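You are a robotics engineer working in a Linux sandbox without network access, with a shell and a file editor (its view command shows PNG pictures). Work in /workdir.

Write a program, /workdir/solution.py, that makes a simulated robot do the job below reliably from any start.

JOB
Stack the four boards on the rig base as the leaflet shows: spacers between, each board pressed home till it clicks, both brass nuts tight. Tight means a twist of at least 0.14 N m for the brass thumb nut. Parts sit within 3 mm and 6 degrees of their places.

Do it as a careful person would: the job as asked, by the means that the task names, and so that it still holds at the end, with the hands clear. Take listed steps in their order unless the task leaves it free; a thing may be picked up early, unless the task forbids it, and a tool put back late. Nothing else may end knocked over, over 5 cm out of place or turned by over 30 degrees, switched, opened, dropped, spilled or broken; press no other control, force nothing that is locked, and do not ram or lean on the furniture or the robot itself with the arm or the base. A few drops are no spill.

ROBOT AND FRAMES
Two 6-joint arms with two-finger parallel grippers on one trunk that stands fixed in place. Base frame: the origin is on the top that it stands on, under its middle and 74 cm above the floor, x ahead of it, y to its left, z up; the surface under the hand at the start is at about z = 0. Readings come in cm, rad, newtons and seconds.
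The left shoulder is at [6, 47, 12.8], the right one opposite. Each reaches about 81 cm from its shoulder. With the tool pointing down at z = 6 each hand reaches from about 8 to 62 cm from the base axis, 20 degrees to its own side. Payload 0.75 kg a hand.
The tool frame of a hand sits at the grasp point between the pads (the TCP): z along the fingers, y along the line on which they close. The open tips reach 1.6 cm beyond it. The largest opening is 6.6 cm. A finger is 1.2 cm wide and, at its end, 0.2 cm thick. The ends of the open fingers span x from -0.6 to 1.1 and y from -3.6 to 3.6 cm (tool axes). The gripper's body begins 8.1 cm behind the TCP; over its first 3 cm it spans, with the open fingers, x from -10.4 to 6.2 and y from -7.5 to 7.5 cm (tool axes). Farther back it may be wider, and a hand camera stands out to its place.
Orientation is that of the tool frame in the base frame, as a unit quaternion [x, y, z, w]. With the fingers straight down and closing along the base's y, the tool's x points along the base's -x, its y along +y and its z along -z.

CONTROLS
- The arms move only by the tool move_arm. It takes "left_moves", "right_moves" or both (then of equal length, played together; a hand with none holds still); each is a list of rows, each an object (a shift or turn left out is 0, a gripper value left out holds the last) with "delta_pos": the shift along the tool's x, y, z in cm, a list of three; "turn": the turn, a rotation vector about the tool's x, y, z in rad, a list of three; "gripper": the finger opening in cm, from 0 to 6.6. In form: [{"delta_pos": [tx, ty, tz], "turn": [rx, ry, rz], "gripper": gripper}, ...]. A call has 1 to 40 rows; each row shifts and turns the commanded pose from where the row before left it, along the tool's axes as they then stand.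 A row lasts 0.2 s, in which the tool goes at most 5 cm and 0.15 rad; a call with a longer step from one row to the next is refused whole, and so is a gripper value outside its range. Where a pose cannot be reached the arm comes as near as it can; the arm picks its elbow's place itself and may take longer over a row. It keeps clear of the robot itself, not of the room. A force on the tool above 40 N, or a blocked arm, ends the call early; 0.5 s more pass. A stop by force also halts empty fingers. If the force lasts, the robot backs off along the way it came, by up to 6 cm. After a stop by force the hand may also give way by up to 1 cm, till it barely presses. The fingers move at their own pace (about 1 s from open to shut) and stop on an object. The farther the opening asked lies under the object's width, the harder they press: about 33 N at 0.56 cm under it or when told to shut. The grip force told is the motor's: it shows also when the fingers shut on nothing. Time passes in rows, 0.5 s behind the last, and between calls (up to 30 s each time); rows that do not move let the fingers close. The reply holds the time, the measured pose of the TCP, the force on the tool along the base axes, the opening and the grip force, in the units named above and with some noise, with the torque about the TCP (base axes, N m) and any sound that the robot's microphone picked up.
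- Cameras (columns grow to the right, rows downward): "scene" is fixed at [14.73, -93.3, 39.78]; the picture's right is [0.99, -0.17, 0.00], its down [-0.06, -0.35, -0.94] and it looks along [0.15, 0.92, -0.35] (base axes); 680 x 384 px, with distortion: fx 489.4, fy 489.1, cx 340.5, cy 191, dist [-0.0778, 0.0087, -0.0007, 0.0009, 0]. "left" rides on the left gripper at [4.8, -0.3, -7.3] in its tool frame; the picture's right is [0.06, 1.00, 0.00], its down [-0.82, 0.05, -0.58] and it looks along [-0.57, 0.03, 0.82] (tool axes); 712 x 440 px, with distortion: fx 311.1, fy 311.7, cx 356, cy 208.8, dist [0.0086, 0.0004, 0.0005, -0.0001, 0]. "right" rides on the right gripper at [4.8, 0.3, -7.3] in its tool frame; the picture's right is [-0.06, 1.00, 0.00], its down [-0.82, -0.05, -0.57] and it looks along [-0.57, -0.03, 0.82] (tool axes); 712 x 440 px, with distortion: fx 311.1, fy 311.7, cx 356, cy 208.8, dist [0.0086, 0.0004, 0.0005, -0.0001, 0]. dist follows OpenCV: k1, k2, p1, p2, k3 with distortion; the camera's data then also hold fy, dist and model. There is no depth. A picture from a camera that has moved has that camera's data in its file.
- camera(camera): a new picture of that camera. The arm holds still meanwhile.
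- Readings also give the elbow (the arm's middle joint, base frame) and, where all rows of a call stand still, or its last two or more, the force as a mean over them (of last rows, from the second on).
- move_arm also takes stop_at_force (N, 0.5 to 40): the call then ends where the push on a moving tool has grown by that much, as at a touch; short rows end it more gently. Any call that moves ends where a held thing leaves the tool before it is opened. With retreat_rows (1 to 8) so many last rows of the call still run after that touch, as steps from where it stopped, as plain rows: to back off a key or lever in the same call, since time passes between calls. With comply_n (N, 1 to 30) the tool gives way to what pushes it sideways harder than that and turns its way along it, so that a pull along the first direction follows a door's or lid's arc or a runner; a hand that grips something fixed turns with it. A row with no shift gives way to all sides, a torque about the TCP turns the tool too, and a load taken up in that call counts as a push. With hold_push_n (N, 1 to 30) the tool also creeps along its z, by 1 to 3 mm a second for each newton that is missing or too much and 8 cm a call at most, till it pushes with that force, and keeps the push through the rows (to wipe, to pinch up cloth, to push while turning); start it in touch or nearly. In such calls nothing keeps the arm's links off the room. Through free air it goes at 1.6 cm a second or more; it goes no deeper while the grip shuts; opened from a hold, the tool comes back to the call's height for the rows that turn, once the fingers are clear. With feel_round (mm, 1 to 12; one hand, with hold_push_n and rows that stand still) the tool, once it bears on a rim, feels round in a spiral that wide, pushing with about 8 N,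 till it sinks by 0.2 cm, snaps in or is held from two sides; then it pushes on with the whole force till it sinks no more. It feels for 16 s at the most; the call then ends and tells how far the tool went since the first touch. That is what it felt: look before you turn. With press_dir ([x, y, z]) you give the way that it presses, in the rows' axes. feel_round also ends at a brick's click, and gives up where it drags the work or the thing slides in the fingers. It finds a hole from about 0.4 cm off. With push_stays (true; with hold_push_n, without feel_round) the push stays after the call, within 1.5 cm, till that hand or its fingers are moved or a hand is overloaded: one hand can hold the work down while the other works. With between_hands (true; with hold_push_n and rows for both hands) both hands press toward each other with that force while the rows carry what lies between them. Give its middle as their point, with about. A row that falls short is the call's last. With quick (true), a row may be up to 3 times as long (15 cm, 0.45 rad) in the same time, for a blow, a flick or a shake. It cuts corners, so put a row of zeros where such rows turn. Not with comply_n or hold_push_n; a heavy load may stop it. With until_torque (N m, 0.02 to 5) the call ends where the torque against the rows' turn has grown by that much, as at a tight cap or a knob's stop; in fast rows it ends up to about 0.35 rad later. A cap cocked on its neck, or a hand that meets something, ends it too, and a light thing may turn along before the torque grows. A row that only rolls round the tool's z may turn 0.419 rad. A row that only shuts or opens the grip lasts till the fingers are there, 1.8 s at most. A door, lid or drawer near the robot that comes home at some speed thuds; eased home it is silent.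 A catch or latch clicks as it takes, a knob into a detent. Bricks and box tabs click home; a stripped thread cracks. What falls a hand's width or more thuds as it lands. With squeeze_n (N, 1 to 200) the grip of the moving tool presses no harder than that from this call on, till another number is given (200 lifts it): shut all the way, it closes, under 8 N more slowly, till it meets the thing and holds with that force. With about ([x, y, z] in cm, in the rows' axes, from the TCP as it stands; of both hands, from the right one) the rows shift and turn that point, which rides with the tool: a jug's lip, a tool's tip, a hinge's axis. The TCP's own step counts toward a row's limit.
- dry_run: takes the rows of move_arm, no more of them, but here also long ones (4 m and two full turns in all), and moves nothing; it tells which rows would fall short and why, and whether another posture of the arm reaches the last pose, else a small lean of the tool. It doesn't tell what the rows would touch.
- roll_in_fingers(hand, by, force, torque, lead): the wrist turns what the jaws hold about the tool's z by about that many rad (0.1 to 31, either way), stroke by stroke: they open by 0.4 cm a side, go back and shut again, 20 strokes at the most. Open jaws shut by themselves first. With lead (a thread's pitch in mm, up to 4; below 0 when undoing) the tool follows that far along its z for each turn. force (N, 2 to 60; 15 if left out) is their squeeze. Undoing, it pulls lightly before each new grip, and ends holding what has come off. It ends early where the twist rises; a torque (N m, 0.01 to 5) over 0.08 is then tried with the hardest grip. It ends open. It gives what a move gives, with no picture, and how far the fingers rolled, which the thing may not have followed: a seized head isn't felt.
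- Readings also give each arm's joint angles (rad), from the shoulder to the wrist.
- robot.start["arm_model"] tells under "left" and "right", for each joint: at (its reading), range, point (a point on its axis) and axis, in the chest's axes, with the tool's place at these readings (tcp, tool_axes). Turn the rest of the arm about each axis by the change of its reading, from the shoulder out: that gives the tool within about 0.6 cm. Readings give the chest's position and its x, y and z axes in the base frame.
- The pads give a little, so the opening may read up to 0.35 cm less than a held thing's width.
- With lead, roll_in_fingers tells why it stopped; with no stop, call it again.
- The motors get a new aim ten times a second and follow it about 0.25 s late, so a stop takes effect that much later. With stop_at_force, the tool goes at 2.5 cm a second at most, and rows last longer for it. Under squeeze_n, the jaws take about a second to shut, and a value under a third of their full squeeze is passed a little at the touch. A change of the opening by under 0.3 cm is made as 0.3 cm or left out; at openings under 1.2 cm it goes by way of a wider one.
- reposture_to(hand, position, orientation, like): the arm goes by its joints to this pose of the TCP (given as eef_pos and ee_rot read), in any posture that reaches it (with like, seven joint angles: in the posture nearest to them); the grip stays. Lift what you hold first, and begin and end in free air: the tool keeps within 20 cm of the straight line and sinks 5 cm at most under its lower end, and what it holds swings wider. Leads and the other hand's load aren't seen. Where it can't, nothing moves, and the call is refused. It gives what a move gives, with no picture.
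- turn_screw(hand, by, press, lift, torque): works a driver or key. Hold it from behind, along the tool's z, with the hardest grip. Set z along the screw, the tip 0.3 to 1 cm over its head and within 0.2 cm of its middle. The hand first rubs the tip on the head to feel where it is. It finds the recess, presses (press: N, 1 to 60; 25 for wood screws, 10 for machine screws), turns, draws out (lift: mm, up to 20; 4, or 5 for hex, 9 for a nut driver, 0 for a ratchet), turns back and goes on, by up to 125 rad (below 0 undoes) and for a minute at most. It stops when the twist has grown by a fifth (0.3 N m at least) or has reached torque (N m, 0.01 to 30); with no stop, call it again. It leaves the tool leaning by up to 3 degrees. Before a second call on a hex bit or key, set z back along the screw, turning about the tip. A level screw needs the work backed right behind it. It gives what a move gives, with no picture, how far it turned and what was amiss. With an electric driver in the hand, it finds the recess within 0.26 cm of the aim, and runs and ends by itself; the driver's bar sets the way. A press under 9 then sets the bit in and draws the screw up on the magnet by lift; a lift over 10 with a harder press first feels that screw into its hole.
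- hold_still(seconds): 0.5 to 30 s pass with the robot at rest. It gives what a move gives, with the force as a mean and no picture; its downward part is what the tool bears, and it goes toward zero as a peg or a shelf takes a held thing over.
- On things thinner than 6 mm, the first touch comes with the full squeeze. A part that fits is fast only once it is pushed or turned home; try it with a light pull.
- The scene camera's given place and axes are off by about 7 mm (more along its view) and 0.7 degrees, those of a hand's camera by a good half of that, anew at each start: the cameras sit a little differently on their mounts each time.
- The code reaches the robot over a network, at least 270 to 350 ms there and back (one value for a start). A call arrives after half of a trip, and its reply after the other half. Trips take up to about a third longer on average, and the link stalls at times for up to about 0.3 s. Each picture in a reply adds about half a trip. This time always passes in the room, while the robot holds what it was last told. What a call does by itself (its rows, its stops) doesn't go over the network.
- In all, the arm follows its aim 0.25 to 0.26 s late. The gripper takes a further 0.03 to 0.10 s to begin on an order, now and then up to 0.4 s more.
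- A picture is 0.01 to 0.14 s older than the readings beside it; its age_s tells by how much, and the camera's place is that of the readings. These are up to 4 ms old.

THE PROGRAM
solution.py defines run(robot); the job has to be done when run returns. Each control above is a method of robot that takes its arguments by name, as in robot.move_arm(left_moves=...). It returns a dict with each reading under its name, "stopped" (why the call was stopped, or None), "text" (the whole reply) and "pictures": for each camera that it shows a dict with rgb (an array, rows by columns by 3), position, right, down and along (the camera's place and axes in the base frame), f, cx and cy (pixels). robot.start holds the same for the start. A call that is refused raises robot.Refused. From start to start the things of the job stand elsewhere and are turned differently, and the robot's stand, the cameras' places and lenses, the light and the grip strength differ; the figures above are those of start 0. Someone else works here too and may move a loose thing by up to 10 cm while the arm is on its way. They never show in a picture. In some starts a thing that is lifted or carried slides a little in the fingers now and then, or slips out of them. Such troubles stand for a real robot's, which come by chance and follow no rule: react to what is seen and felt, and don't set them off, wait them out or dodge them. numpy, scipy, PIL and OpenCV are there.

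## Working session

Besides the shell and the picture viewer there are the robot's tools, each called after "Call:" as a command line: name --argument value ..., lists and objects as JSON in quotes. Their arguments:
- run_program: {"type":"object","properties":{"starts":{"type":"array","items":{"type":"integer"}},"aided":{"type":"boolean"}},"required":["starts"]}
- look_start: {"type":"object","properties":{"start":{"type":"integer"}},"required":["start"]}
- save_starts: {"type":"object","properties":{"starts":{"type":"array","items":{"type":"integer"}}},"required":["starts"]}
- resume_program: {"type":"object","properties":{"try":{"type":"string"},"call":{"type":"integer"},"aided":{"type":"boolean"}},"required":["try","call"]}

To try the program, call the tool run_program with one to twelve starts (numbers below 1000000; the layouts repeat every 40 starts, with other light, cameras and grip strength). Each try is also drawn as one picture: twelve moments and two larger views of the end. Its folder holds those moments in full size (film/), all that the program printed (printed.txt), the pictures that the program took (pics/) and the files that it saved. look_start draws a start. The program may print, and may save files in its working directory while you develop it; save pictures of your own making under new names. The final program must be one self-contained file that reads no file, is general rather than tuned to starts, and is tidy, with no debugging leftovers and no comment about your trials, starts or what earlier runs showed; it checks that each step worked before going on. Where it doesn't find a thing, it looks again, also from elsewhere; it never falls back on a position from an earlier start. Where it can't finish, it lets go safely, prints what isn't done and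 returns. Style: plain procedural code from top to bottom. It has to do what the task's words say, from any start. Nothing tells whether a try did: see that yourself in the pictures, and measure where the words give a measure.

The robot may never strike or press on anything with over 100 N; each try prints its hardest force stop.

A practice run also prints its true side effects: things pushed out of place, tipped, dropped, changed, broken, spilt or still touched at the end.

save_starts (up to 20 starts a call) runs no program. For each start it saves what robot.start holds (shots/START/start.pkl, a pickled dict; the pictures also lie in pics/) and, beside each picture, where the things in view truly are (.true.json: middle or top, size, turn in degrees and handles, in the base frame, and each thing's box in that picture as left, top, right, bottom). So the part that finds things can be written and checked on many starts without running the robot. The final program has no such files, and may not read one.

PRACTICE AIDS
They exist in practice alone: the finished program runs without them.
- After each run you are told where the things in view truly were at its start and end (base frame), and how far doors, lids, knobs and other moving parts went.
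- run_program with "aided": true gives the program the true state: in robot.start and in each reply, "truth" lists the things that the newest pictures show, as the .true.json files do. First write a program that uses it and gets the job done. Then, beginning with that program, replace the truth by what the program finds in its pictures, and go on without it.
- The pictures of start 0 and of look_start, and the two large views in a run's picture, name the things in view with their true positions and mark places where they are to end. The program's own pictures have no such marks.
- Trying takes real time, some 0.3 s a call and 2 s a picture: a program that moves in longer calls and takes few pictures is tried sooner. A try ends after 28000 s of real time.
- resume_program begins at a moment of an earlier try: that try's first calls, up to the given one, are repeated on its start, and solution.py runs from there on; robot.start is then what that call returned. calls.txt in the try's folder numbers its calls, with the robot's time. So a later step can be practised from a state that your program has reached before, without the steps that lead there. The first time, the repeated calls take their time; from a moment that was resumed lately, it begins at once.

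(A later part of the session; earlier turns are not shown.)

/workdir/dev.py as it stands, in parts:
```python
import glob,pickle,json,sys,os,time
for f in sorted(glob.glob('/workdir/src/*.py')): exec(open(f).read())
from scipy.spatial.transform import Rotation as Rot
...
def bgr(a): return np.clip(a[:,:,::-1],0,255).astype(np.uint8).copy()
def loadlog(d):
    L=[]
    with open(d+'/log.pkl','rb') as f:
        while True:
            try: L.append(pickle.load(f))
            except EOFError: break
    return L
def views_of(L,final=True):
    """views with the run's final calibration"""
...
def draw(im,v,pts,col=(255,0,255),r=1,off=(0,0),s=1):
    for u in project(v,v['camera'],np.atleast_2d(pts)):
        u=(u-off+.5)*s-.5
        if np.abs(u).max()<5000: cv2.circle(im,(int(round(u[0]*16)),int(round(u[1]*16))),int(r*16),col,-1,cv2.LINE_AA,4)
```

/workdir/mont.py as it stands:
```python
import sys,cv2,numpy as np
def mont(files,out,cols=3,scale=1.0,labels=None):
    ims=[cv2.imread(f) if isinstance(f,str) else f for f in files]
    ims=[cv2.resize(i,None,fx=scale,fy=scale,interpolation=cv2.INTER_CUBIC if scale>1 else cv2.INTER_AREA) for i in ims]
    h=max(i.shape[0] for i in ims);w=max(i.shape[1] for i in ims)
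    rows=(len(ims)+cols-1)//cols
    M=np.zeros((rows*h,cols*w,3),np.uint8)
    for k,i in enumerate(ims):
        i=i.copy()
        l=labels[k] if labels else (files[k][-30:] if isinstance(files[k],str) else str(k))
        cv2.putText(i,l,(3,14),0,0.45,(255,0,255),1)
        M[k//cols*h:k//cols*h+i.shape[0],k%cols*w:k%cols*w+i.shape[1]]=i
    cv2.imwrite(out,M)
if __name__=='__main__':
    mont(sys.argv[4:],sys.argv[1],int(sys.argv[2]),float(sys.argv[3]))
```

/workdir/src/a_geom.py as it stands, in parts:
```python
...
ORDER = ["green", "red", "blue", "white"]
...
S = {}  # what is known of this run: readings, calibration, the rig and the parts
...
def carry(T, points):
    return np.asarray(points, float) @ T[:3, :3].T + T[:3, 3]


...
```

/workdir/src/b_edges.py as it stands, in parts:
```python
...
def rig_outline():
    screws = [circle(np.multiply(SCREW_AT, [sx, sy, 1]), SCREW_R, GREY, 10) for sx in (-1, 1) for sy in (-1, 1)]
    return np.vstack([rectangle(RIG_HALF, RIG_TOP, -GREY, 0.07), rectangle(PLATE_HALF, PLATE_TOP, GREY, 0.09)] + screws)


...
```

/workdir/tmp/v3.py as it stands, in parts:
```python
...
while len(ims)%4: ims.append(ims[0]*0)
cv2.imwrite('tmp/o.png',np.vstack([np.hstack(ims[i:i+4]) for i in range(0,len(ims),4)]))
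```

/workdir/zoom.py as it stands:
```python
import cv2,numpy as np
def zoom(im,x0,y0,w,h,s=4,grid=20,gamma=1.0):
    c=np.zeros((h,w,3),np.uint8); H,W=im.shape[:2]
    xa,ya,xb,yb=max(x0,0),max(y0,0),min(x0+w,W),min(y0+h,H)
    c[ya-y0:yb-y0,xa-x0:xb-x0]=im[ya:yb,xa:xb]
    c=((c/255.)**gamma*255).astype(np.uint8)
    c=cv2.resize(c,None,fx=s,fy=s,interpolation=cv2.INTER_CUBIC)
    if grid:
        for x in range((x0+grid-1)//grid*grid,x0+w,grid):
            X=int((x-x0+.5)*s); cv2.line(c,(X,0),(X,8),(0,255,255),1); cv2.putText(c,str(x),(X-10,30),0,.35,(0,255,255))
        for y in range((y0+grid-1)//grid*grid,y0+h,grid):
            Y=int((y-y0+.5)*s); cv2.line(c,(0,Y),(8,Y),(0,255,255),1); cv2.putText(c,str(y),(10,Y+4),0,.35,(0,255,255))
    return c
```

Call:
run_program --starts '[2,4,5,6,9,14,17,19,25,27,35,36]' --aided true

```text
start 2: the program ran to its end; ended at 220 s after 105 calls; force stops 0; side effects: stack processor is still touched; picture: runs/018_start2/film.png
truly, at the start (base frame, cm): nylon spacer middle [24.0, -14.7, 0.8], turned -81.0 degrees; nylon spacer middle [28.7, -31.6, 0.8], turned -103.0 degrees; nylon spacer middle [25.3, -11.4, 0.8], turned -74.0 degrees; nylon spacer middle [20.9, -33.0, 0.8], turned -113.0 degrees; nylon spacer middle [37.9, -10.4, 0.8], turned -63.0 degrees; nylon spacer middle [16.4, -27.5, 0.8], turned -91.0 degrees; nylon spacer middle [18.1, -11.4, 0.8], turned -66.0 degrees; nylon spacer middle [17.5, -42.5, 0.8], turned 17.0 degrees; green rig board middle [46.6, -40.4, 1.1], turned -90.0 degrees; red rig board middle [33.5, -2.8, 1.1], turned -94.0 degrees; blue rig board middle [37.1, -37.3, 1.1], turned -59.0 degrees; white rig board middle [45.0, -6.4, 1.1], turned 110.0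 degrees; brass thumb nut middle [20.9, -19.1, 0.9], turned 61.0 degrees; brass thumb nut middle [22.5, -24.2, 0.9], turned -100.0 degrees; red tray middle [28.3, 11.4, 1.3], turned -90.0 degrees; thumb nut middle [28.0, 21.8, 11.4], turned -90.0 degrees
truly, at the end (base frame, cm): nylon spacer middle [24.0, -14.7, 0.8], turned -81.0 degrees; nylon spacer middle [34.9, -17.8, 2.6], turned -136.0 degrees; nylon spacer middle [25.3, -11.4, 0.8], turned -74.0 degrees; nylon spacer middle [20.9, -33.0, 0.8], turned -113.0 degrees; nylon spacer middle [34.9, -26.2, 2.6], turned 27.0 degrees; nylon spacer middle [16.4, -27.5, 0.8], turned -91.0 degrees; nylon spacer middle [18.1, -11.4, 0.8], turned -66.0 degrees; nylon spacer middle [17.5, -42.5, 0.8], turned 17.0 degrees; green rig board middle [-18.2, -22.6, 15.6], turned -180.0 degrees; red rig board middle [33.5, -2.8, 1.1], turned -94.0 degrees; blue rig board middle [37.1, -37.3, 1.1], turned -59.0 degrees; white rig board middle [45.0, -6.4, 1.1], turned 110.0 degrees; brass thumb nut middle [20.9, -19.1, 0.9], turned 61.0 degrees; brass thumb nut middle [22.5, -24.2, 0.9], turned -100.0 degrees; thumb nut middle [28.0, 36.2, 11.4], turned -90.0 degrees; cage lid middle [28.0, 29.0, 11.5], turned -90.0 degrees
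   raise Failed("the rig base was not seen where it stood")
<run_path>.Failed: the rig base was not seen where it stood

start 4: the program ran to its end; ended at 196 s after 93 calls; force stops 0; side effects: stack processor is still touched; picture: runs/018_start4/film.png
truly, at the start (base frame, cm): nylon spacer middle [21.6, -20.3, 0.8], turned -58.0 degrees; nylon spacer middle [29.7, -41.2, 0.8], turned -119.0 degrees; nylon spacer middle [27.5, -19.4, 0.8], turned -74.0 degrees; nylon spacer middle [26.5, -36.5, 0.8], turned -71.0 degrees; nylon spacer middle [24.2, -12.3, 0.8], turned -93.0 degrees; nylon spacer middle [37.9, -50.5, 0.8], turned -113.0 degrees; nylon spacer middle [38.0, 0.5, 0.8], turned 108.0 degrees; nylon spacer middle [29.1, -48.1, 0.8], turned 179.0 degrees; green rig board middle [45.9, -43.7, 1.1], turned -97.0 degrees; red rig board middle [35.0, -10.4, 1.1], turned -106.0 degrees; blue rig board middle [36.0, -41.8, 1.1], turned -86.0 degrees; white rig board middle [46.5, -13.7, 1.1], turned -95.0 degrees; brass thumb nut middle [27.4, -25.2, 0.9], turned -106.0 degrees; brass thumb nut middle [22.6, -25.3, 0.9], turned -77.0 degrees; thumb nut middle [28.0, 31.2, 11.4], turned -90.0 degrees; card stand middle [27.0, 39.0, 2.2], turned -90.0 degrees
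truly, at the end (base frame, cm): nylon spacer middle [21.6, -20.3, 0.8], turned -58.0 degrees; nylon spacer middle [34.9, -31.2, 2.6], turned -134.0 degrees; nylon spacer middle [27.5, -19.4, 0.8], turned -74.0 degrees; nylon spacer middle [26.5, -36.5, 0.8], turned -71.0 degrees; nylon spacer middle [24.2, -12.3, 0.8], turned -93.0 degrees; nylon spacer middle [34.9, -22.9, 2.6], turned -105.0 degrees; nylon spacer middle [38.0, 0.5, 0.8], turned 108.0 degrees; nylon spacer middle [29.1, -48.1, 0.8], turned 179.0 degrees; green rig board middle [-18.0, -28.3, 15.7], turned -179.0 degrees; red rig board middle [35.0, -10.4, 1.1], turned -106.0 degrees; blue rig board middle [36.0, -41.8, 1.1], turned -86.0 degrees; white rig board middle [46.5, -13.7, 1.1], turned -95.0 degrees; brass thumb nut middle [27.4, -25.2, 0.9], turned -106.0 degrees; brass thumb nut middle [22.6, -25.3, 0.9], turned -77.0 degrees; thumb nut middle [28.0, 31.2, 11.4], turned -90.0 degrees; card stand middle [27.0, 39.0, 2.2], turned -90.0 degrees
   raise Failed("the rig base was not seen where it stood")
<run_path>.Failed: the rig base was not seen where it stood

start 5: the program ran to its end; ended at 470 s after 300 calls; force stops 0; side effects: none; picture: runs/018_start5/film.png
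truly, at the start (base frame, cm): nylon spacer middle [29.7, -7.2, 0.8], turned 53.0 degrees; nylon spacer middle [26.9, -26.0, 0.8], turned -77.0 degrees; nylon spacer middle [26.4, -14.4, 0.8], turned -75.0 degrees; nylon spacer middle [25.2, -29.7, 0.8], turned -113.0 degrees; nylon spacer middle [21.8, -34.6, 0.8], turned -113.0 degrees; nylon spacer middle [23.6, -3.8, 0.8], turned -109.0 degrees; nylon spacer middle [18.1, -41.4, 0.8], turned -92.0 degrees; green rig board middle [43.1, -36.0, 1.1], turned -103.0 degrees; red rig board middle [35.7, -4.2, 1.1], turned -95.0 degrees; blue rig board middle [33.5, -38.3, 1.1], turned -73.0 degrees; white rig board middle [43.6, -1.6, 1.1], turned -91.0 degrees; brass thumb nut middle [26.7, -18.7, 0.9], turned -97.0 degrees; brass thumb nut middle [21.1, -22.4, 0.9], turned -41.0 degrees; cage lid middle [28.0, 29.0, 11.5], turned -90.0 degrees; card cage middle [28.0, 29.0, 5.8], turned -90.0 degrees; thumb nut middle [28.0, 21.8, 11.4], turned -90.0 degrees
truly, at the end (base frame, cm): nylon spacer middle [34.9, -26.2, 2.6], turned 1.0 degrees; nylon spacer middle [14.3, -11.2, 0.8], turned -60.0 degrees; nylon spacer middle [23.6, -3.8, 0.8], turned -109.0 degrees; nylon spacer middle [18.1, -41.4, 0.8], turned -92.0 degrees; green rig board middle [35.5, -22.0, 3.5], turned -90.0 degrees; red rig board middle [35.5, -22.0, 5.2], turned -90.0 degrees; blue rig board middle [33.5, -38.3, 1.1], turned -73.0 degrees; white rig board middle [43.6, -1.6, 1.1], turned -91.0 degrees; brass thumb nut middle [26.7, -18.7, 0.9], turned -97.0 degrees; thumb nut middle [28.0, 36.2, 11.4], turned -90.0 degrees; card stand middle [27.0, 44.0, 2.2], turned -90.0 degrees; cage lid middle [28.0, 29.0, 11.5], turned -90.0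 degrees; rig base middle [35.5, -22.0, 4.8], turned -90.0 degrees; card cage middle [28.0, 29.0, 5.8], turned -90.0 degrees; thumb nut middle [28.0, 21.8, 11.4], turned -90.0 degrees; leaflet middle [64.0, 29.0, 13.3], turned -90.0 degrees
05, in pick
    raise Failed(f"the {kind} could not be picked up")
<run_path>.Failed: the spacer could not be picked up

start 6: the program ran to its end; ended at 188 s after 94 calls; force stops 0; side effects: stack processor is still touched; picture: runs/018_start6/film.png
truly, at the start (base frame, cm): nylon spacer middle [18.7, -18.7, 0.8], turned -65.0 degrees; nylon spacer middle [22.2, -30.9, 0.8], turned -102.0 degrees; nylon spacer middle [25.5, -8.4, 0.8], turned -99.0 degrees; nylon spacer middle [19.3, -29.8, 0.8], turned -108.0 degrees; nylon spacer middle [18.5, -11.5, 0.8], turned -23.0 degrees; nylon spacer middle [25.8, -30.4, 0.8], turned -114.0 degrees; nylon spacer middle [35.6, -11.2, 0.8], turned -96.0 degrees; nylon spacer middle [37.6, -46.3, 0.8], turned -71.0 degrees; green rig board middle [44.9, -40.6, 1.1], turned -82.0 degrees; red rig board middle [33.1, -2.1, 1.1], turned -99.0 degrees; blue rig board middle [34.3, -38.3, 1.1], turned -108.0 degrees; white rig board middle [46.3, -11.4, 1.1], turned -84.0 degrees; brass thumb nut middle [25.3, -19.4, 0.9], turned 161.0 degrees; brass thumb nut middle [24.5, -25.5, 0.9], turned -95.0 degrees; red tray middle [28.3, 11.4, 1.3], turned -90.0 degrees; thumb nut middle [28.0, 21.8, 11.4], turned -90.0 degrees
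truly, at the end (base frame, cm): nylon spacer middle [18.7, -18.7, 0.8], turned -65.0 degrees; nylon spacer middle [22.2, -30.9, 0.8], turned -102.0 degrees; nylon spacer middle [25.5, -8.4, 0.8], turned -99.0 degrees; nylon spacer middle [19.3, -29.8, 0.8], turned -108.0 degrees; nylon spacer middle [18.5, -11.5, 0.8], turned -23.0 degrees; nylon spacer middle [25.8, -30.4, 0.8], turned -114.0 degrees; nylon spacer middle [34.9, -17.8, 2.6], turned 6.0 degrees; nylon spacer middle [34.9, -26.2, 2.6], turned -75.0 degrees; green rig board middle [-16.7, -22.8, 15.5], turned -179.0 degrees; red rig board middle [33.1, -2.1, 1.1], turned -99.0 degrees; blue rig board middle [34.3, -38.3, 1.1], turned -108.0 degrees; white rig board middle [46.3, -11.4, 1.1], turned -84.0 degrees; brass thumb nut middle [25.3, -19.4, 0.9], turned 161.0 degrees; brass thumb nut middle [24.5, -25.5, 0.9], turned -95.0 degrees; thumb nut middle [28.0, 36.2, 11.4], turned -90.0 degrees; cage lid middle [28.0, 29.0, 11.5], turned -90.0 degrees
   raise Failed("the rig base was not seen where it stood")
<run_path>.Failed: the rig base was not seen where it stood

start 9: the program ran to its end; ended at 385 s after 204 calls; force stops 0; side effects: stack video is still touched; picture: runs/018_start9/film.png
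truly, at the start (base frame, cm): nylon spacer middle [35.6, -31.7, 0.8], turned -108.0 degrees; nylon spacer middle [28.0, -35.4, 0.8], turned -102.0 degrees; green rig board middle [46.3, -36.7, 1.1], turned -83.0 degrees; red rig board middle [32.8, -3.2, 1.1], turned -81.0 degrees; blue rig board middle [35.2, -41.0, 1.1], turned -67.0 degrees; white rig board middle [44.0, -5.0, 1.1], turned 159.0 degrees; brass thumb nut middle [23.7, -20.9, 0.9], turned 123.0 degrees; brass thumb nut middle [25.8, -26.2, 0.9], turned -85.0 degrees; thumb nut middle [28.0, 36.2, 11.4], turned -90.0 degrees; processor card middle [28.0, 33.2, 6.6], turned -90.0 degrees; card stand middle [27.0, 44.0, 2.2], turned -90.0 degrees; cage lid middle [28.0, 29.0, 11.5], turned -90.0 degrees; new card middle [28.0, 30.4, 6.6], turned -90.0 degrees; program card middle [28.0, 27.6, 6.6], turned -90.0 degrees; card cage middle [28.0, 29.0, 5.8], turned -90.0 degrees; serial card middle [28.0, 24.8, 6.6], turned -90.0 degrees
truly, at the end (base frame, cm): green rig board middle [35.5, -22.0, 3.5], turned -90.0 degrees; red rig board middle [35.5, -22.0, 5.2], turned -90.0 degrees; blue rig board middle [-16.7, -22.8, 15.8], turned 2.0 degrees; white rig board middle [44.0, -5.0, 1.1], turned 159.0 degrees; brass thumb nut middle [23.7, -20.9, 0.9], turned 123.0 degrees; brass thumb nut middle [25.8, -26.2, 0.9], turned -85.0 degrees; thumb nut middle [28.0, 36.2, 11.4], turned -90.0 degrees; processor card middle [28.0, 33.2, 6.6], turned -90.0 degrees; card stand middle [27.0, 44.0, 2.2], turned -90.0 degrees; cage lid middle [28.0, 29.0, 11.5], turned -90.0 degrees; new card middle [28.0, 30.4, 6.6], turned -90.0 degrees; program card middle [28.0, 27.6, 6.6], turned -90.0 degrees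; card cage middle [28.0, 29.0, 5.8], turned -90.0 degrees; serial card middle [28.0, 24.8, 6.6], turned -90.0 degrees; thumb nut middle [28.0, 21.8, 11.4], turned -90.0 degrees; leaflet middle [64.0, 29.0, 13.3], turned -90.0 degrees
   raise Failed("the rig base was not seen where it stood")
<run_path>.Failed: the rig base was not seen where it stood

start 14: the program ran to its end; ended at 755 s after 395 calls; force stops 0; side effects: none; picture: runs/018_start14/film.png
truly, at the start (base frame, cm): nylon spacer middle [24.2, -13.6, 0.8], turned 129.0 degrees; nylon spacer middle [21.5, -32.3, 0.8], turned -97.0 degrees; nylon spacer middle [18.6, -10.0, 0.8], turned -93.0 degrees; nylon spacer middle [28.1, -29.3, 0.8], turned -112.0 degrees; nylon spacer middle [12.7, -18.9, 0.8], turned -114.0 degrees; nylon spacer middle [18.8, -37.4, 0.8], turned -109.0 degrees; nylon spacer middle [38.1, 6.1, 0.8], turned -88.0 degrees; nylon spacer middle [38.2, -31.8, 0.8], turned -105.0 degrees; green rig board middle [41.4, -42.2, 1.1], turned -87.0 degrees; red rig board middle [34.4, -5.7, 1.1], turned -78.0 degrees; blue rig board middle [32.8, -39.5, 1.1], turned -84.0 degrees; white rig board middle [42.8, -4.2, 1.1], turned -90.0 degrees; brass thumb nut middle [26.5, -19.0, 0.9], turned 17.0 degrees; brass thumb nut middle [23.6, -26.6, 0.9], turned -150.0 degrees; thumb nut middle [28.0, 21.8, 11.4], turned -90.0 degrees; red tray middle [28.3, 11.4, 1.3], turned -90.0 degrees
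truly, at the end (base frame, cm): nylon spacer middle [34.9, -17.8, 6.0], turned 70.0 degrees; nylon spacer middle [34.9, -17.8, 2.6], turned -139.0 degrees; nylon spacer middle [34.9, -26.2, 2.6], turned 162.0 degrees; green rig board middle [35.5, -22.0, 3.5], turned -90.0 degrees; red rig board middle [35.5, -22.0, 5.2], turned -90.0 degrees; blue rig board middle [35.5, -22.0, 6.9], turned -90.0 degrees; white rig board middle [35.5, -22.0, 8.6], turned -90.0 degrees; brass thumb nut middle [35.0, -26.2, 9.5], turned 1.0 degrees; brass thumb nut middle [23.0, -25.8, 1.0], turned -146.0 degrees; thumb nut middle [28.0, 36.2, 11.4], turned -90.0 degrees; cage lid middle [28.0, 29.0, 11.5], turned -90.0 degrees; processor card middle [28.0, 33.2, 6.6], turned -90.0 degrees; new card middle [28.0, 30.4, 6.6], turned -90.0 degrees; program card middle [28.0, 27.6, 6.6], turned -90.0 degrees; card stand middle [27.0, 44.0, 2.2], turned -90.0 degrees; thumb nut middle [28.0, 21.8, 11.4], turned -90.0 degrees
File "solution.py", line 761, in next_part
    raise Failed(f"no {kind} was found")
<run_path>.Failed: no nut was found

start 17: the program ran to its end; ended at 202 s after 94 calls; force stops 0; side effects: stack processor is still touched; picture: runs/018_start17/film.png
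truly, at the start (base frame, cm): nylon spacer middle [22.3, -27.7, 0.8], turned -97.0 degrees; nylon spacer middle [14.6, -31.3, 0.8], turned -101.0 degrees; nylon spacer middle [18.1, -16.9, 0.8], turned -100.0 degrees; nylon spacer middle [17.5, -37.5, 0.8], turned -60.0 degrees; nylon spacer middle [20.8, -8.6, 0.8], turned -68.0 degrees; nylon spacer middle [21.9, -31.5, 0.8], turned -57.0 degrees; nylon spacer middle [19.4, -4.6, 0.8], turned -100.0 degrees; nylon spacer middle [18.1, -52.2, 0.8], turned -121.0 degrees; green rig board middle [38.9, -43.7, 1.1], turned 152.0 degrees; red rig board middle [27.4, -11.7, 1.1], turned -105.0 degrees; blue rig board middle [27.7, -42.2, 1.1], turned -91.0 degrees; white rig board middle [40.8, -7.3, 1.1], turned -109.0 degrees; brass thumb nut middle [17.0, -22.8, 0.9], turned -61.0 degrees; brass thumb nut middle [21.8, -23.1, 0.9], turned 82.0 degrees; thumb nut middle [23.0, 31.2, 11.4], turned -90.0 degrees; rig base middle [30.5, -27.0, 4.8], turned -90.0 degrees
truly, at the end (base frame, cm): nylon spacer middle [22.3, -27.7, 0.8], turned -97.0 degrees; nylon spacer middle [14.6, -31.3, 0.8], turned -101.0 degrees; nylon spacer middle [29.9, -22.8, 2.6], turned -170.0 degrees; nylon spacer middle [17.5, -37.5, 0.8], turned -60.0 degrees; nylon spacer middle [29.9, -31.1, 2.6], turned -136.0 degrees; nylon spacer middle [21.9, -31.5, 0.8], turned -57.0 degrees; nylon spacer middle [19.4, -4.6, 0.8], turned -100.0 degrees; nylon spacer middle [18.1, -52.2, 0.8], turned -121.0 degrees; green rig board middle [4.7, -1.8, 15.8], turned 121.0 degrees; red rig board middle [27.4, -11.7, 1.1], turned -105.0 degrees; blue rig board middle [27.7, -42.2, 1.1], turned -91.0 degrees; white rig board middle [40.8, -7.3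, 1.1], turned -109.0 degrees; brass thumb nut middle [17.0, -22.8, 0.9], turned -61.0 degrees; brass thumb nut middle [21.8, -23.1, 0.9], turned 82.0 degrees; red tray middle [23.3, 6.4, 1.3], turned -90.0 degrees; thumb nut middle [23.0, 16.8, 11.4], turned -90.0 degrees
, line 385, in fly
    raise Failed("the arm was stopped on its way")
<run_path>.Failed: the arm was stopped on its way

start 19: the program ran to its end; ended at 192 s after 80 calls; force stops 0; side effects: stack processor is still touched; picture: runs/018_start19/film.png
truly, at the start (base frame, cm): nylon spacer middle [27.8, -11.2, 0.8], turned -114.0 degrees; nylon spacer middle [17.4, -16.7, 0.8], turned 83.0 degrees; nylon spacer middle [16.5, -6.1, 0.8], turned -78.0 degrees; nylon spacer middle [34.1, -22.1, 0.8], turned -97.0 degrees; nylon spacer middle [22.7, 3.7, 0.8], turned -57.0 degrees; nylon spacer middle [23.1, -28.1, 0.8], turned -66.0 degrees; nylon spacer middle [20.0, -0.6, 0.8], turned -52.0 degrees; nylon spacer middle [24.9, -36.1, 0.8], turned 76.0 degrees; green rig board middle [42.1, -26.7, 1.1], turned -91.0 degrees; red rig board middle [32.9, 4.9, 1.1], turned -86.0 degrees; blue rig board middle [33.8, -31.4, 1.1], turned -79.0 degrees; white rig board middle [41.1, 4.6, 1.1], turned -89.0 degrees; brass thumb nut middle [23.1, -14.5, 0.9], turned -114.0 degrees; brass thumb nut middle [18.4, -11.7, 0.9], turned 1.0 degrees; rig base middle [35.5, -12.0, 4.8], turned -90.0 degrees; black cartridge middle [27.0, -57.6, 0.9], turned -84.0 degrees
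truly, at the end (base frame, cm): nylon spacer middle [27.8, -11.2, 0.8], turned -114.0 degrees; nylon spacer middle [17.4, -16.7, 0.8], turned 83.0 degrees; nylon spacer middle [16.5, -6.1, 0.8], turned -78.0 degrees; nylon spacer middle [34.9, -17.1, 2.6], turned -177.0 degrees; nylon spacer middle [22.7, 3.7, 0.8], turned -57.0 degrees; nylon spacer middle [23.1, -28.1, 0.8], turned -66.0 degrees; nylon spacer middle [20.0, -0.6, 0.8], turned -52.0 degrees; nylon spacer middle [34.6, -8.7, 2.6], turned 41.0 degrees; green rig board middle [-16.7, -13.6, 15.8], turned -178.0 degrees; red rig board middle [32.9, 4.9, 1.1], turned -86.0 degrees; blue rig board middle [33.8, -31.4, 1.1], turned -79.0 degrees; white rig board middle [41.1, 4.6, 1.1], turned -89.0 degrees; brass thumb nut middle [23.1, -14.5, 0.9], turned -114.0 degrees; brass thumb nut middle [18.4, -11.7, 0.9], turned 1.0 degrees; cage lid middle [28.0, 39.0, 11.5], turned -90.0 degrees; thumb nut middle [28.0, 31.8, 11.4], turned -90.0 degrees
   raise Failed("the rig base was not seen where it stood")
<run_path>.Failed: the rig base was not seen where it stood

start 25: the program ran to its end; ended at 810 s after 381 calls; force stops 0; side effects: none; picture: runs/018_start25/film.png
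truly, at the start (base frame, cm): nylon spacer middle [27.8, -6.6, 0.8], turned -56.0 degrees; nylon spacer middle [20.9, -20.0, 0.8], turned -74.0 degrees; nylon spacer middle [19.1, -9.0, 0.8], turned 101.0 degrees; nylon spacer middle [21.6, -26.7, 0.8], turned -103.0 degrees; nylon spacer middle [39.0, -0.4, 0.8], turned -58.0 degrees; nylon spacer middle [25.8, -28.7, 0.8], turned -97.0 degrees; nylon spacer middle [23.6, 3.5, 0.8], turned -80.0 degrees; nylon spacer middle [31.6, -37.0, 0.8], turned -78.0 degrees; green rig board middle [41.0, -27.9, 1.1], turned -89.0 degrees; red rig board middle [32.3, 8.5, 1.1], turned -97.0 degrees; blue rig board middle [32.4, -26.7, 1.1], turned 101.0 degrees; white rig board middle [43.5, 7.8, 1.1], turned -84.0 degrees; brass thumb nut middle [25.7, -10.1, 0.9], turned -87.0 degrees; brass thumb nut middle [22.9, -15.5, 0.9], turned -106.0 degrees; black cartridge middle [27.0, -57.6, 0.9], turned -84.0 degrees; red tray middle [28.3, 21.4, 1.3], turned -90.0 degrees
truly, at the end (base frame, cm): nylon spacer middle [34.9, -16.2, 7.7], turned -59.0 degrees; nylon spacer middle [34.9, -7.8, 7.7], turned 30.0 degrees; nylon spacer middle [34.9, -7.8, 6.0], turned -155.0 degrees; nylon spacer middle [34.9, -16.2, 2.6], turned -90.0 degrees; nylon spacer middle [34.9, -7.8, 2.6], turned -135.0 degrees; nylon spacer middle [34.9, -7.7, 4.3], turned -146.0 degrees; green rig board middle [35.5, -12.0, 3.5], turned -90.0 degrees; red rig board middle [35.5, -12.0, 5.2], turned -90.0 degrees; blue rig board middle [35.5, -12.0, 6.9], turned -90.0 degrees; white rig board middle [43.5, 7.8, 1.1], turned -84.0 degrees; brass thumb nut middle [25.7, -10.1, 0.9], turned -87.0 degrees; brass thumb nut middle [22.9, -15.5, 0.9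], turned -106.0 degrees; cage lid middle [28.0, 39.0, 11.5], turned -90.0 degrees; thumb nut middle [28.0, 31.8, 11.4], turned -90.0 degrees; serial card middle [28.0, 34.8, 6.6], turned -90.0 degrees; card cage middle [28.0, 39.0, 5.8], turned -90.0 degrees
805, in pick
    raise Failed(f"the {kind} could not be picked up")
<run_path>.Failed: the white could not be picked up

start 27: the program ran to its end; ended at 197 s after 88 calls; force stops 0; side effects: stack processor is still touched; picture: runs/018_start27/film.png
truly, at the start (base frame, cm): nylon spacer middle [18.1, -13.2, 0.8], turned -116.0 degrees; nylon spacer middle [27.6, -22.7, 0.8], turned -123.0 degrees; nylon spacer middle [17.1, -7.9, 0.8], turned -117.0 degrees; nylon spacer middle [17.4, -24.9, 0.8], turned 171.0 degrees; nylon spacer middle [22.2, 6.7, 0.8], turned 64.0 degrees; nylon spacer middle [13.7, -20.4, 0.8], turned -61.0 degrees; nylon spacer middle [23.5, -1.9, 0.8], turned -110.0 degrees; green rig board middle [45.1, -25.5, 1.1], turned -87.0 degrees; red rig board middle [34.2, 4.9, 1.1], turned -86.0 degrees; blue rig board middle [33.5, -32.8, 1.1], turned -120.0 degrees; white rig board middle [42.0, 5.5, 1.1], turned -94.0 degrees; brass thumb nut middle [25.7, -7.9, 0.9], turned -94.0 degrees; brass thumb nut middle [26.4, -12.3, 0.9], turned -95.0 degrees; rig base middle [35.5, -12.0, 4.8], turned -90.0 degrees; black cartridge middle [27.0, -57.6, 0.9], turned -84.0 degrees; red tray middle [28.3, 21.4, 1.3], turned -90.0 degrees
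truly, at the end (base frame, cm): nylon spacer middle [18.1, -13.2, 0.8], turned -116.0 degrees; nylon spacer middle [34.9, -16.2, 2.6], turned -173.0 degrees; nylon spacer middle [17.1, -7.9, 0.8], turned -117.0 degrees; nylon spacer middle [17.4, -24.9, 0.8], turned 171.0 degrees; nylon spacer middle [22.2, 6.7, 0.8], turned 64.0 degrees; nylon spacer middle [13.7, -20.4, 0.8], turned -61.0 degrees; nylon spacer middle [34.9, -7.8, 2.6], turned 178.0 degrees; green rig board middle [-16.0, -13.6, 15.7], turned -178.0 degrees; red rig board middle [34.2, 4.9, 1.1], turned -86.0 degrees; blue rig board middle [33.5, -32.8, 1.1], turned -120.0 degrees; white rig board middle [42.0, 5.5, 1.1], turned -94.0 degrees; brass thumb nut middle [25.7, -7.9, 0.9], turned -94.0 degrees; brass thumb nut middle [26.4, -12.3, 0.9], turned -95.0 degrees; cage lid middle [28.0, 39.0, 11.5], turned -90.0 degrees; thumb nut middle [28.0, 31.8, 11.4], turned -90.0 degrees; serial card middle [28.0, 34.8, 6.6], turned -90.0 degrees
   raise Failed("the rig base was not seen where it stood")
<run_path>.Failed: the rig base was not seen where it stood

start 35: the program ran to its end; ended at 946 s after 473 calls; force stops 0; side effects: none; picture: runs/018_start35/film.png
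truly, at the start (base frame, cm): nylon spacer middle [26.6, -22.5, 0.8], turned -83.0 degrees; nylon spacer middle [25.0, -26.0, 0.8], turned -108.0 degrees; nylon spacer middle [24.2, -9.8, 0.8], turned -119.0 degrees; nylon spacer middle [26.8, -30.7, 0.8], turned -115.0 degrees; nylon spacer middle [16.6, -9.2, 0.8], turned -60.0 degrees; nylon spacer middle [26.2, -38.9, 0.8], turned -158.0 degrees; nylon spacer middle [22.0, 0.4, 0.8], turned -92.0 degrees; nylon spacer middle [17.1, -36.5, 0.8], turned -85.0 degrees; green rig board middle [43.9, -39.4, 1.1], turned -142.0 degrees; red rig board middle [35.0, -7.2, 1.1], turned -114.0 degrees; blue rig board middle [32.5, -38.3, 1.1], turned -92.0 degrees; white rig board middle [45.3, -16.8, 1.1], turned -91.0 degrees; brass thumb nut middle [27.1, -18.7, 0.9], turned -96.0 degrees; brass thumb nut middle [19.8, -26.2, 0.9], turned 83.0 degrees; thumb nut middle [28.0, 36.2, 11.4], turned -90.0 degrees; cage lid middle [28.0, 29.0, 11.5], turned -90.0 degrees
truly, at the end (base frame, cm): nylon spacer middle [36.3, -25.3, 6.0], turned -56.0 degrees; nylon spacer middle [36.3, -25.3, 4.3], turned -159.0 degrees; nylon spacer middle [36.3, -25.4, 2.6], turned -131.0 degrees; nylon spacer middle [36.3, -25.3, 7.7], turned -145.0 degrees; green rig board middle [35.5, -21.2, 3.5], turned -69.0 degrees; red rig board middle [35.5, -21.2, 5.2], turned -69.0 degrees; blue rig board middle [35.5, -21.2, 6.9], turned -69.0 degrees; white rig board middle [35.5, -21.2, 8.6], turned -69.0 degrees; brass thumb nut middle [33.4, -17.5, 9.5], turned -69.0 degrees; brass thumb nut middle [36.4, -25.3, 9.5], turned 47.0 degrees; thumb nut middle [28.0, 36.2, 11.4], turned -90.0 degrees; cage lid middle [28.0, 29.0, 11.5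], turned -90.0 degrees; card stand middle [27.0, 44.0, 2.2], turned -90.0 degrees; rig base middle [35.5, -21.2, 4.8], turned -69.0 degrees; card cage middle [28.0, 29.0, 5.8], turned -90.0 degrees; thumb nut middle [28.0, 21.8, 11.4], turned -90.0 degrees

start 36: the program ran to its end; ended at 886 s after 446 calls; force stops 0; side effects: none; picture: runs/018_start36/film.png
truly, at the start (base frame, cm): nylon spacer middle [17.2, -10.6, 0.8], turned -54.0 degrees; nylon spacer middle [16.1, -29.0, 0.8], turned -82.0 degrees; nylon spacer middle [12.7, -11.7, 0.8], turned -111.0 degrees; nylon spacer middle [12.8, -31.0, 0.8], turned -65.0 degrees; nylon spacer middle [21.6, -4.6, 0.8], turned -142.0 degrees; nylon spacer middle [18.8, -32.7, 0.8], turned -111.0 degrees; nylon spacer middle [14.2, -5.9, 0.8], turned -133.0 degrees; nylon spacer middle [22.2, -32.0, 0.8], turned -100.0 degrees; green rig board middle [37.0, -39.5, 1.1], turned -83.0 degrees; red rig board middle [27.9, -3.8, 1.1], turned -90.0 degrees; blue rig board middle [28.3, -36.1, 1.1], turned -97.0 degrees; white rig board middle [36.2, -4.8, 1.1], turned -87.0 degrees; brass thumb nut middle [14.9, -23.9, 0.9], turned 137.0 degrees; brass thumb nut middle [20.9, -18.6, 0.9], turned -33.0 degrees; red tray middle [23.3, 11.4, 1.3], turned -90.0 degrees; rig base middle [30.5, -22.0, 4.8], turned -90.0 degrees
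truly, at the end (base frame, cm): nylon spacer middle [29.4, -25.9, 6.0], turned -143.0 degrees; nylon spacer middle [29.4, -25.8, 2.6], turned 135.0 degrees; nylon spacer middle [29.4, -25.9, 4.3], turned -163.0 degrees; nylon spacer middle [29.4, -25.9, 7.7], turned 130.0 degrees; green rig board middle [30.3, -21.7, 3.5], turned -93.0 degrees; red rig board middle [30.3, -21.7, 5.2], turned -93.0 degrees; blue rig board middle [30.3, -21.7, 6.9], turned -93.0 degrees; white rig board middle [30.3, -21.7, 8.6], turned -93.0 degrees; brass thumb nut middle [29.9, -17.5, 9.5], turned 50.0 degrees; brass thumb nut middle [29.4, -25.9, 9.5], turned -42.0 degrees; card cage middle [23.0, 29.0, 5.8], turned -90.0 degrees; rig base middle [30.3, -21.7, 4.8], turned -93.0 degrees; leaflet middle [54.5, -32.1, 13.3], turned -84.0 degrees; leaflet middle [59.0, 29.0, 13.3], turned -90.0 degrees; red tray middle [23.3, 11.4, 1.3], turned -90.0 degrees; black cartridge middle [22.0, -67.6, 0.9], turned -84.0 degrees
```

```bash
cd /workdir; for s in 2 4 6 9 17 19 27; do echo == $s; grep -A9 "put_board" runs/018_start$s/trace.txt | tail -10 | grep -v "^  File\|Traceback\|~~\|_run" | cut -c1-100 | head -5; done; cat > tmp/v5.py <<'E'
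import sys; sys.path.insert(0,'/workdir')
from dev import *
ims=[]
for s in [2,4,6,9,17,19,27]:
    d='runs/018_start%d'%s
    L=loadlog(d); V=views_of(L,final=False)
    W=[v for v in V if v['tag']=='thread' and v['S']['load'] in ORDER and v['S']['load']==V[-1]['S']['load']]
    v=W[0]; S.update(v['S']); im=bgr(v['rgb'])
    draw(im,v,carry(S['rig'],rig_outline()[:,:3]),r=1)
    cv2.putText(im,'%s %d'%(d[-7:],v['n']),(5,20),0,0.8,(255,0,255),2); ims.append(im)
mont(ims[:6],'tmp/o.png',2,0.9,labels=['']*9)
E
python3 tmp/v5.py
```

```text
== 2
    bring(robot, colour, 0, top - BOARD_THICK + 0.4)
    held = thread(robot, pick(robot, kind), rod)
    try: return f(robot, *a, **k)
                ~^^^^^^^^^^^^^^^^
    check_rig(robot, held)
== 4
    bring(robot, colour, 0, top - BOARD_THICK + 0.4)
    held = thread(robot, pick(robot, kind), rod)
    try: return f(robot, *a, **k)
                ~^^^^^^^^^^^^^^^^
    check_rig(robot, held)
== 6
    bring(robot, colour, 0, top - BOARD_THICK + 0.4)
    held = thread(robot, pick(robot, kind), rod)
    try: return f(robot, *a, **k)
                ~^^^^^^^^^^^^^^^^
    check_rig(robot, held)
== 9
    bring(robot, colour, 0, top - BOARD_THICK + 0.4)
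    held = thread(robot, pick(robot, kind), rod)
    try: return f(robot, *a, **k)
                ~^^^^^^^^^^^^^^^^
    check_rig(robot, held)
== 17
    bring(robot, colour, 0, top - BOARD_THICK + 0.4)
    held = thread(robot, pick(robot, kind), rod)
    try: return f(robot, *a, **k)
                ~^^^^^^^^^^^^^^^^
    check_rig(robot, held)
== 19
    bring(robot, colour, 0, top - BOARD_THICK + 0.4)
    held = thread(robot, pick(robot, kind), rod)
    try: return f(robot, *a, **k)
                ~^^^^^^^^^^^^^^^^
    check_rig(robot, held)
== 27
    bring(robot, colour, 0, top - BOARD_THICK + 0.4)
    held = thread(robot, pick(robot, kind), rod)
    try: return f(robot, *a, **k)
                ~^^^^^^^^^^^^^^^^
    check_rig(robot, held)
```

View /workdir/tmp/o.png

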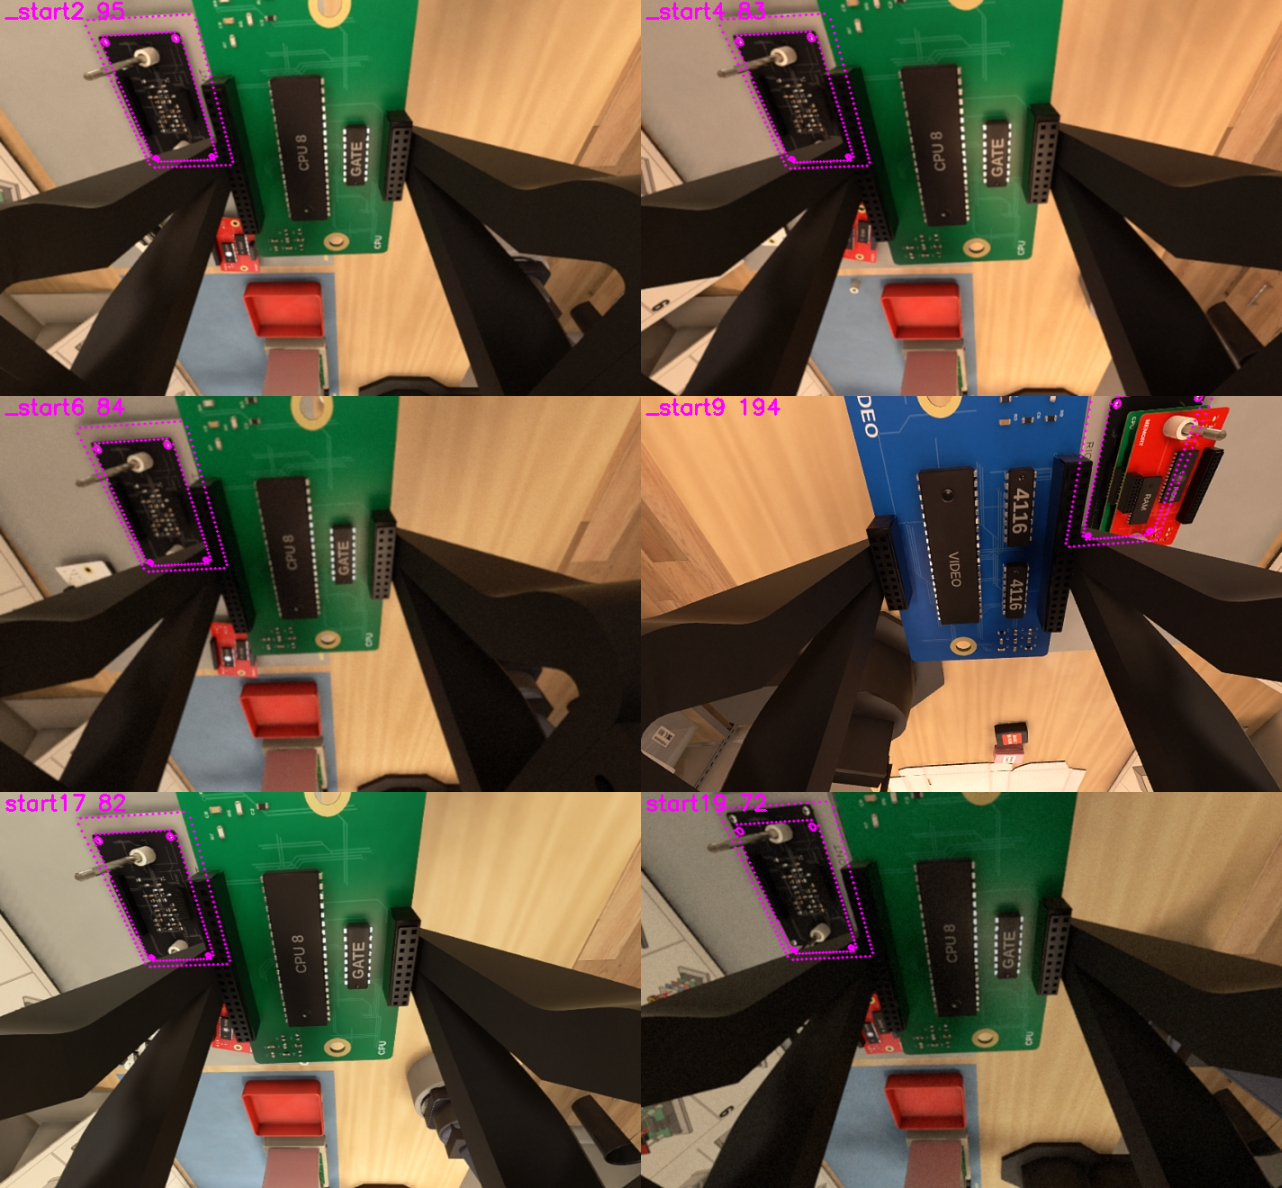

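```bash
cd /workdir && for s in 2 4 6 9 17 19 27; do echo == $s; grep " rig " runs/018_start$s/trace.txt | tail -4 | cut -c1-70; done; echo; sed -n '1,22p' runs/018_start19/trace.txt | cut -c1-130
```

```text
== 2
   103 rig 0.00 0 [0. 0. 0. 0. 0. 0.]
   105 rig 0.00 0 [0. 0. 0. 0. 0. 0.]
    raise Failed("the rig base was not seen where it stood")
<run_path>.Failed: the rig base was not seen where it stood
== 4
   91 rig 0.00 0 [0. 0. 0. 0. 0. 0.]
   93 rig 0.00 0 [0. 0. 0. 0. 0. 0.]
    raise Failed("the rig base was not seen where it stood")
<run_path>.Failed: the rig base was not seen where it stood
== 6
   92 rig 0.00 0 [0. 0. 0. 0. 0. 0.]
   94 rig 0.00 0 [0. 0. 0. 0. 0. 0.]
    raise Failed("the rig base was not seen where it stood")
<run_path>.Failed: the rig base was not seen where it stood
== 9
   202 rig 0.00 0 [0. 0. 0. 0. 0. 0.]
   204 rig 0.00 0 [0. 0. 0. 0. 0. 0.]
    raise Failed("the rig base was not seen where it stood")
<run_path>.Failed: the rig base was not seen where it stood
== 17
   86 rig 0.00 0 [0. 0. 0. 0. 0. 0.]
   88 rig 0.00 0 [0. 0. 0. 0. 0. 0.]
   90 rig 0.00 0 [0. 0. 0. 0. 0. 0.]
   92 rig 0.00 0 [0. 0. 0. 0. 0. 0.]
== 19
   78 rig 0.00 0 [0. 0. 0. 0. 0. 0.]
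   80 rig 0.00 0 [0. 0. 0. 0. 0. 0.]
    raise Failed("the rig base was not seen where it stood")
<run_path>.Failed: the rig base was not seen where it stood
== 27
   86 rig 0.00 0 [0. 0. 0. 0. 0. 0.]
   88 rig 0.00 0 [0. 0. 0. 0. 0. 0.]
    raise Failed("the rig base was not seen where it stood")
<run_path>.Failed: the rig base was not seen where it stood

28 put_spacer -1 t 69.8
   37 load 0.91 30 [ 0.1  0.9  0.7 -0.1 -0.8  0. ]
   37 rig 0.94 119 [-0.1  0.   0.4 -0.   0.   0. ]
   39 aligned [-0.1  0.5 -0.7 -0.1  0.1 -0.2] F [0.7, 0.9, 3.9] Tz -0.05
   40 down [-0.7  0.2  6.8 -0.   0.1 -0.3] F [0.2, -1.3, 1.8] Tz 0.07
   41 seated [-0.4 -0.5 -0.6 -0.2 -0.1  0.1] F [1.0, 0.1, 4.0] Tz 0.12
   42 rig 0.66 59 [-0.2  0.3  0.3 -0.   0.   0. ]
   42 load 0.73 24 [ 0.2 -0.1 -0.2 -0.1  3.1  0. ]
44 put_spacer 1 t 100.8
   53 load 0.87 26 [-0.4  0.8  0.5  0.1  0.2  0. ]
   53 rig 0.97 143 [ 0.3 -0.4  0.   0.   0.  -0. ]
   55 aligned [ 0.2 -0.3 -0.2 -0.2 -0.2  0. ] F [6.4, 8.3, -0.7] Tz -0.13
   56 down [-1.1 -0.8  2.2 -0.1  0.2 -0.1] F [2.2, 0.0, 5.8] Tz 0.06
   57 felt [-0.5 -0.1 77.8 -1.4  0.6 -3.4] F [3.5, 15.6, 8.6] Tz -0.1
   58 seated [-0.6  0.2  2.5 -0.8 -0.   0.5] F [-4.8, 3.2, 11.6] Tz 0.08
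   59 rig 0.71 66 [-0.1  0.5  0.3 -0.  -0.   0.1]
   59 load 0.78 25 [ 0.1  0.1 -0.2  0.1  2.8 -0. ]
61 put_board green t 150.9
   72 load 0.83 67 [ 1.2  0.8  0.8 -0.1 -0.1 -0. ]
   72 rig 0.22 24 [ 0.4 -2.2 -0.2 -0.   0.   2.2]
   74 rig 0.00 0 [0. 0. 0. 0. 0. 0.]
   76 rig 0.00 0 [0. 0. 0. 0. 0. 0.]
```

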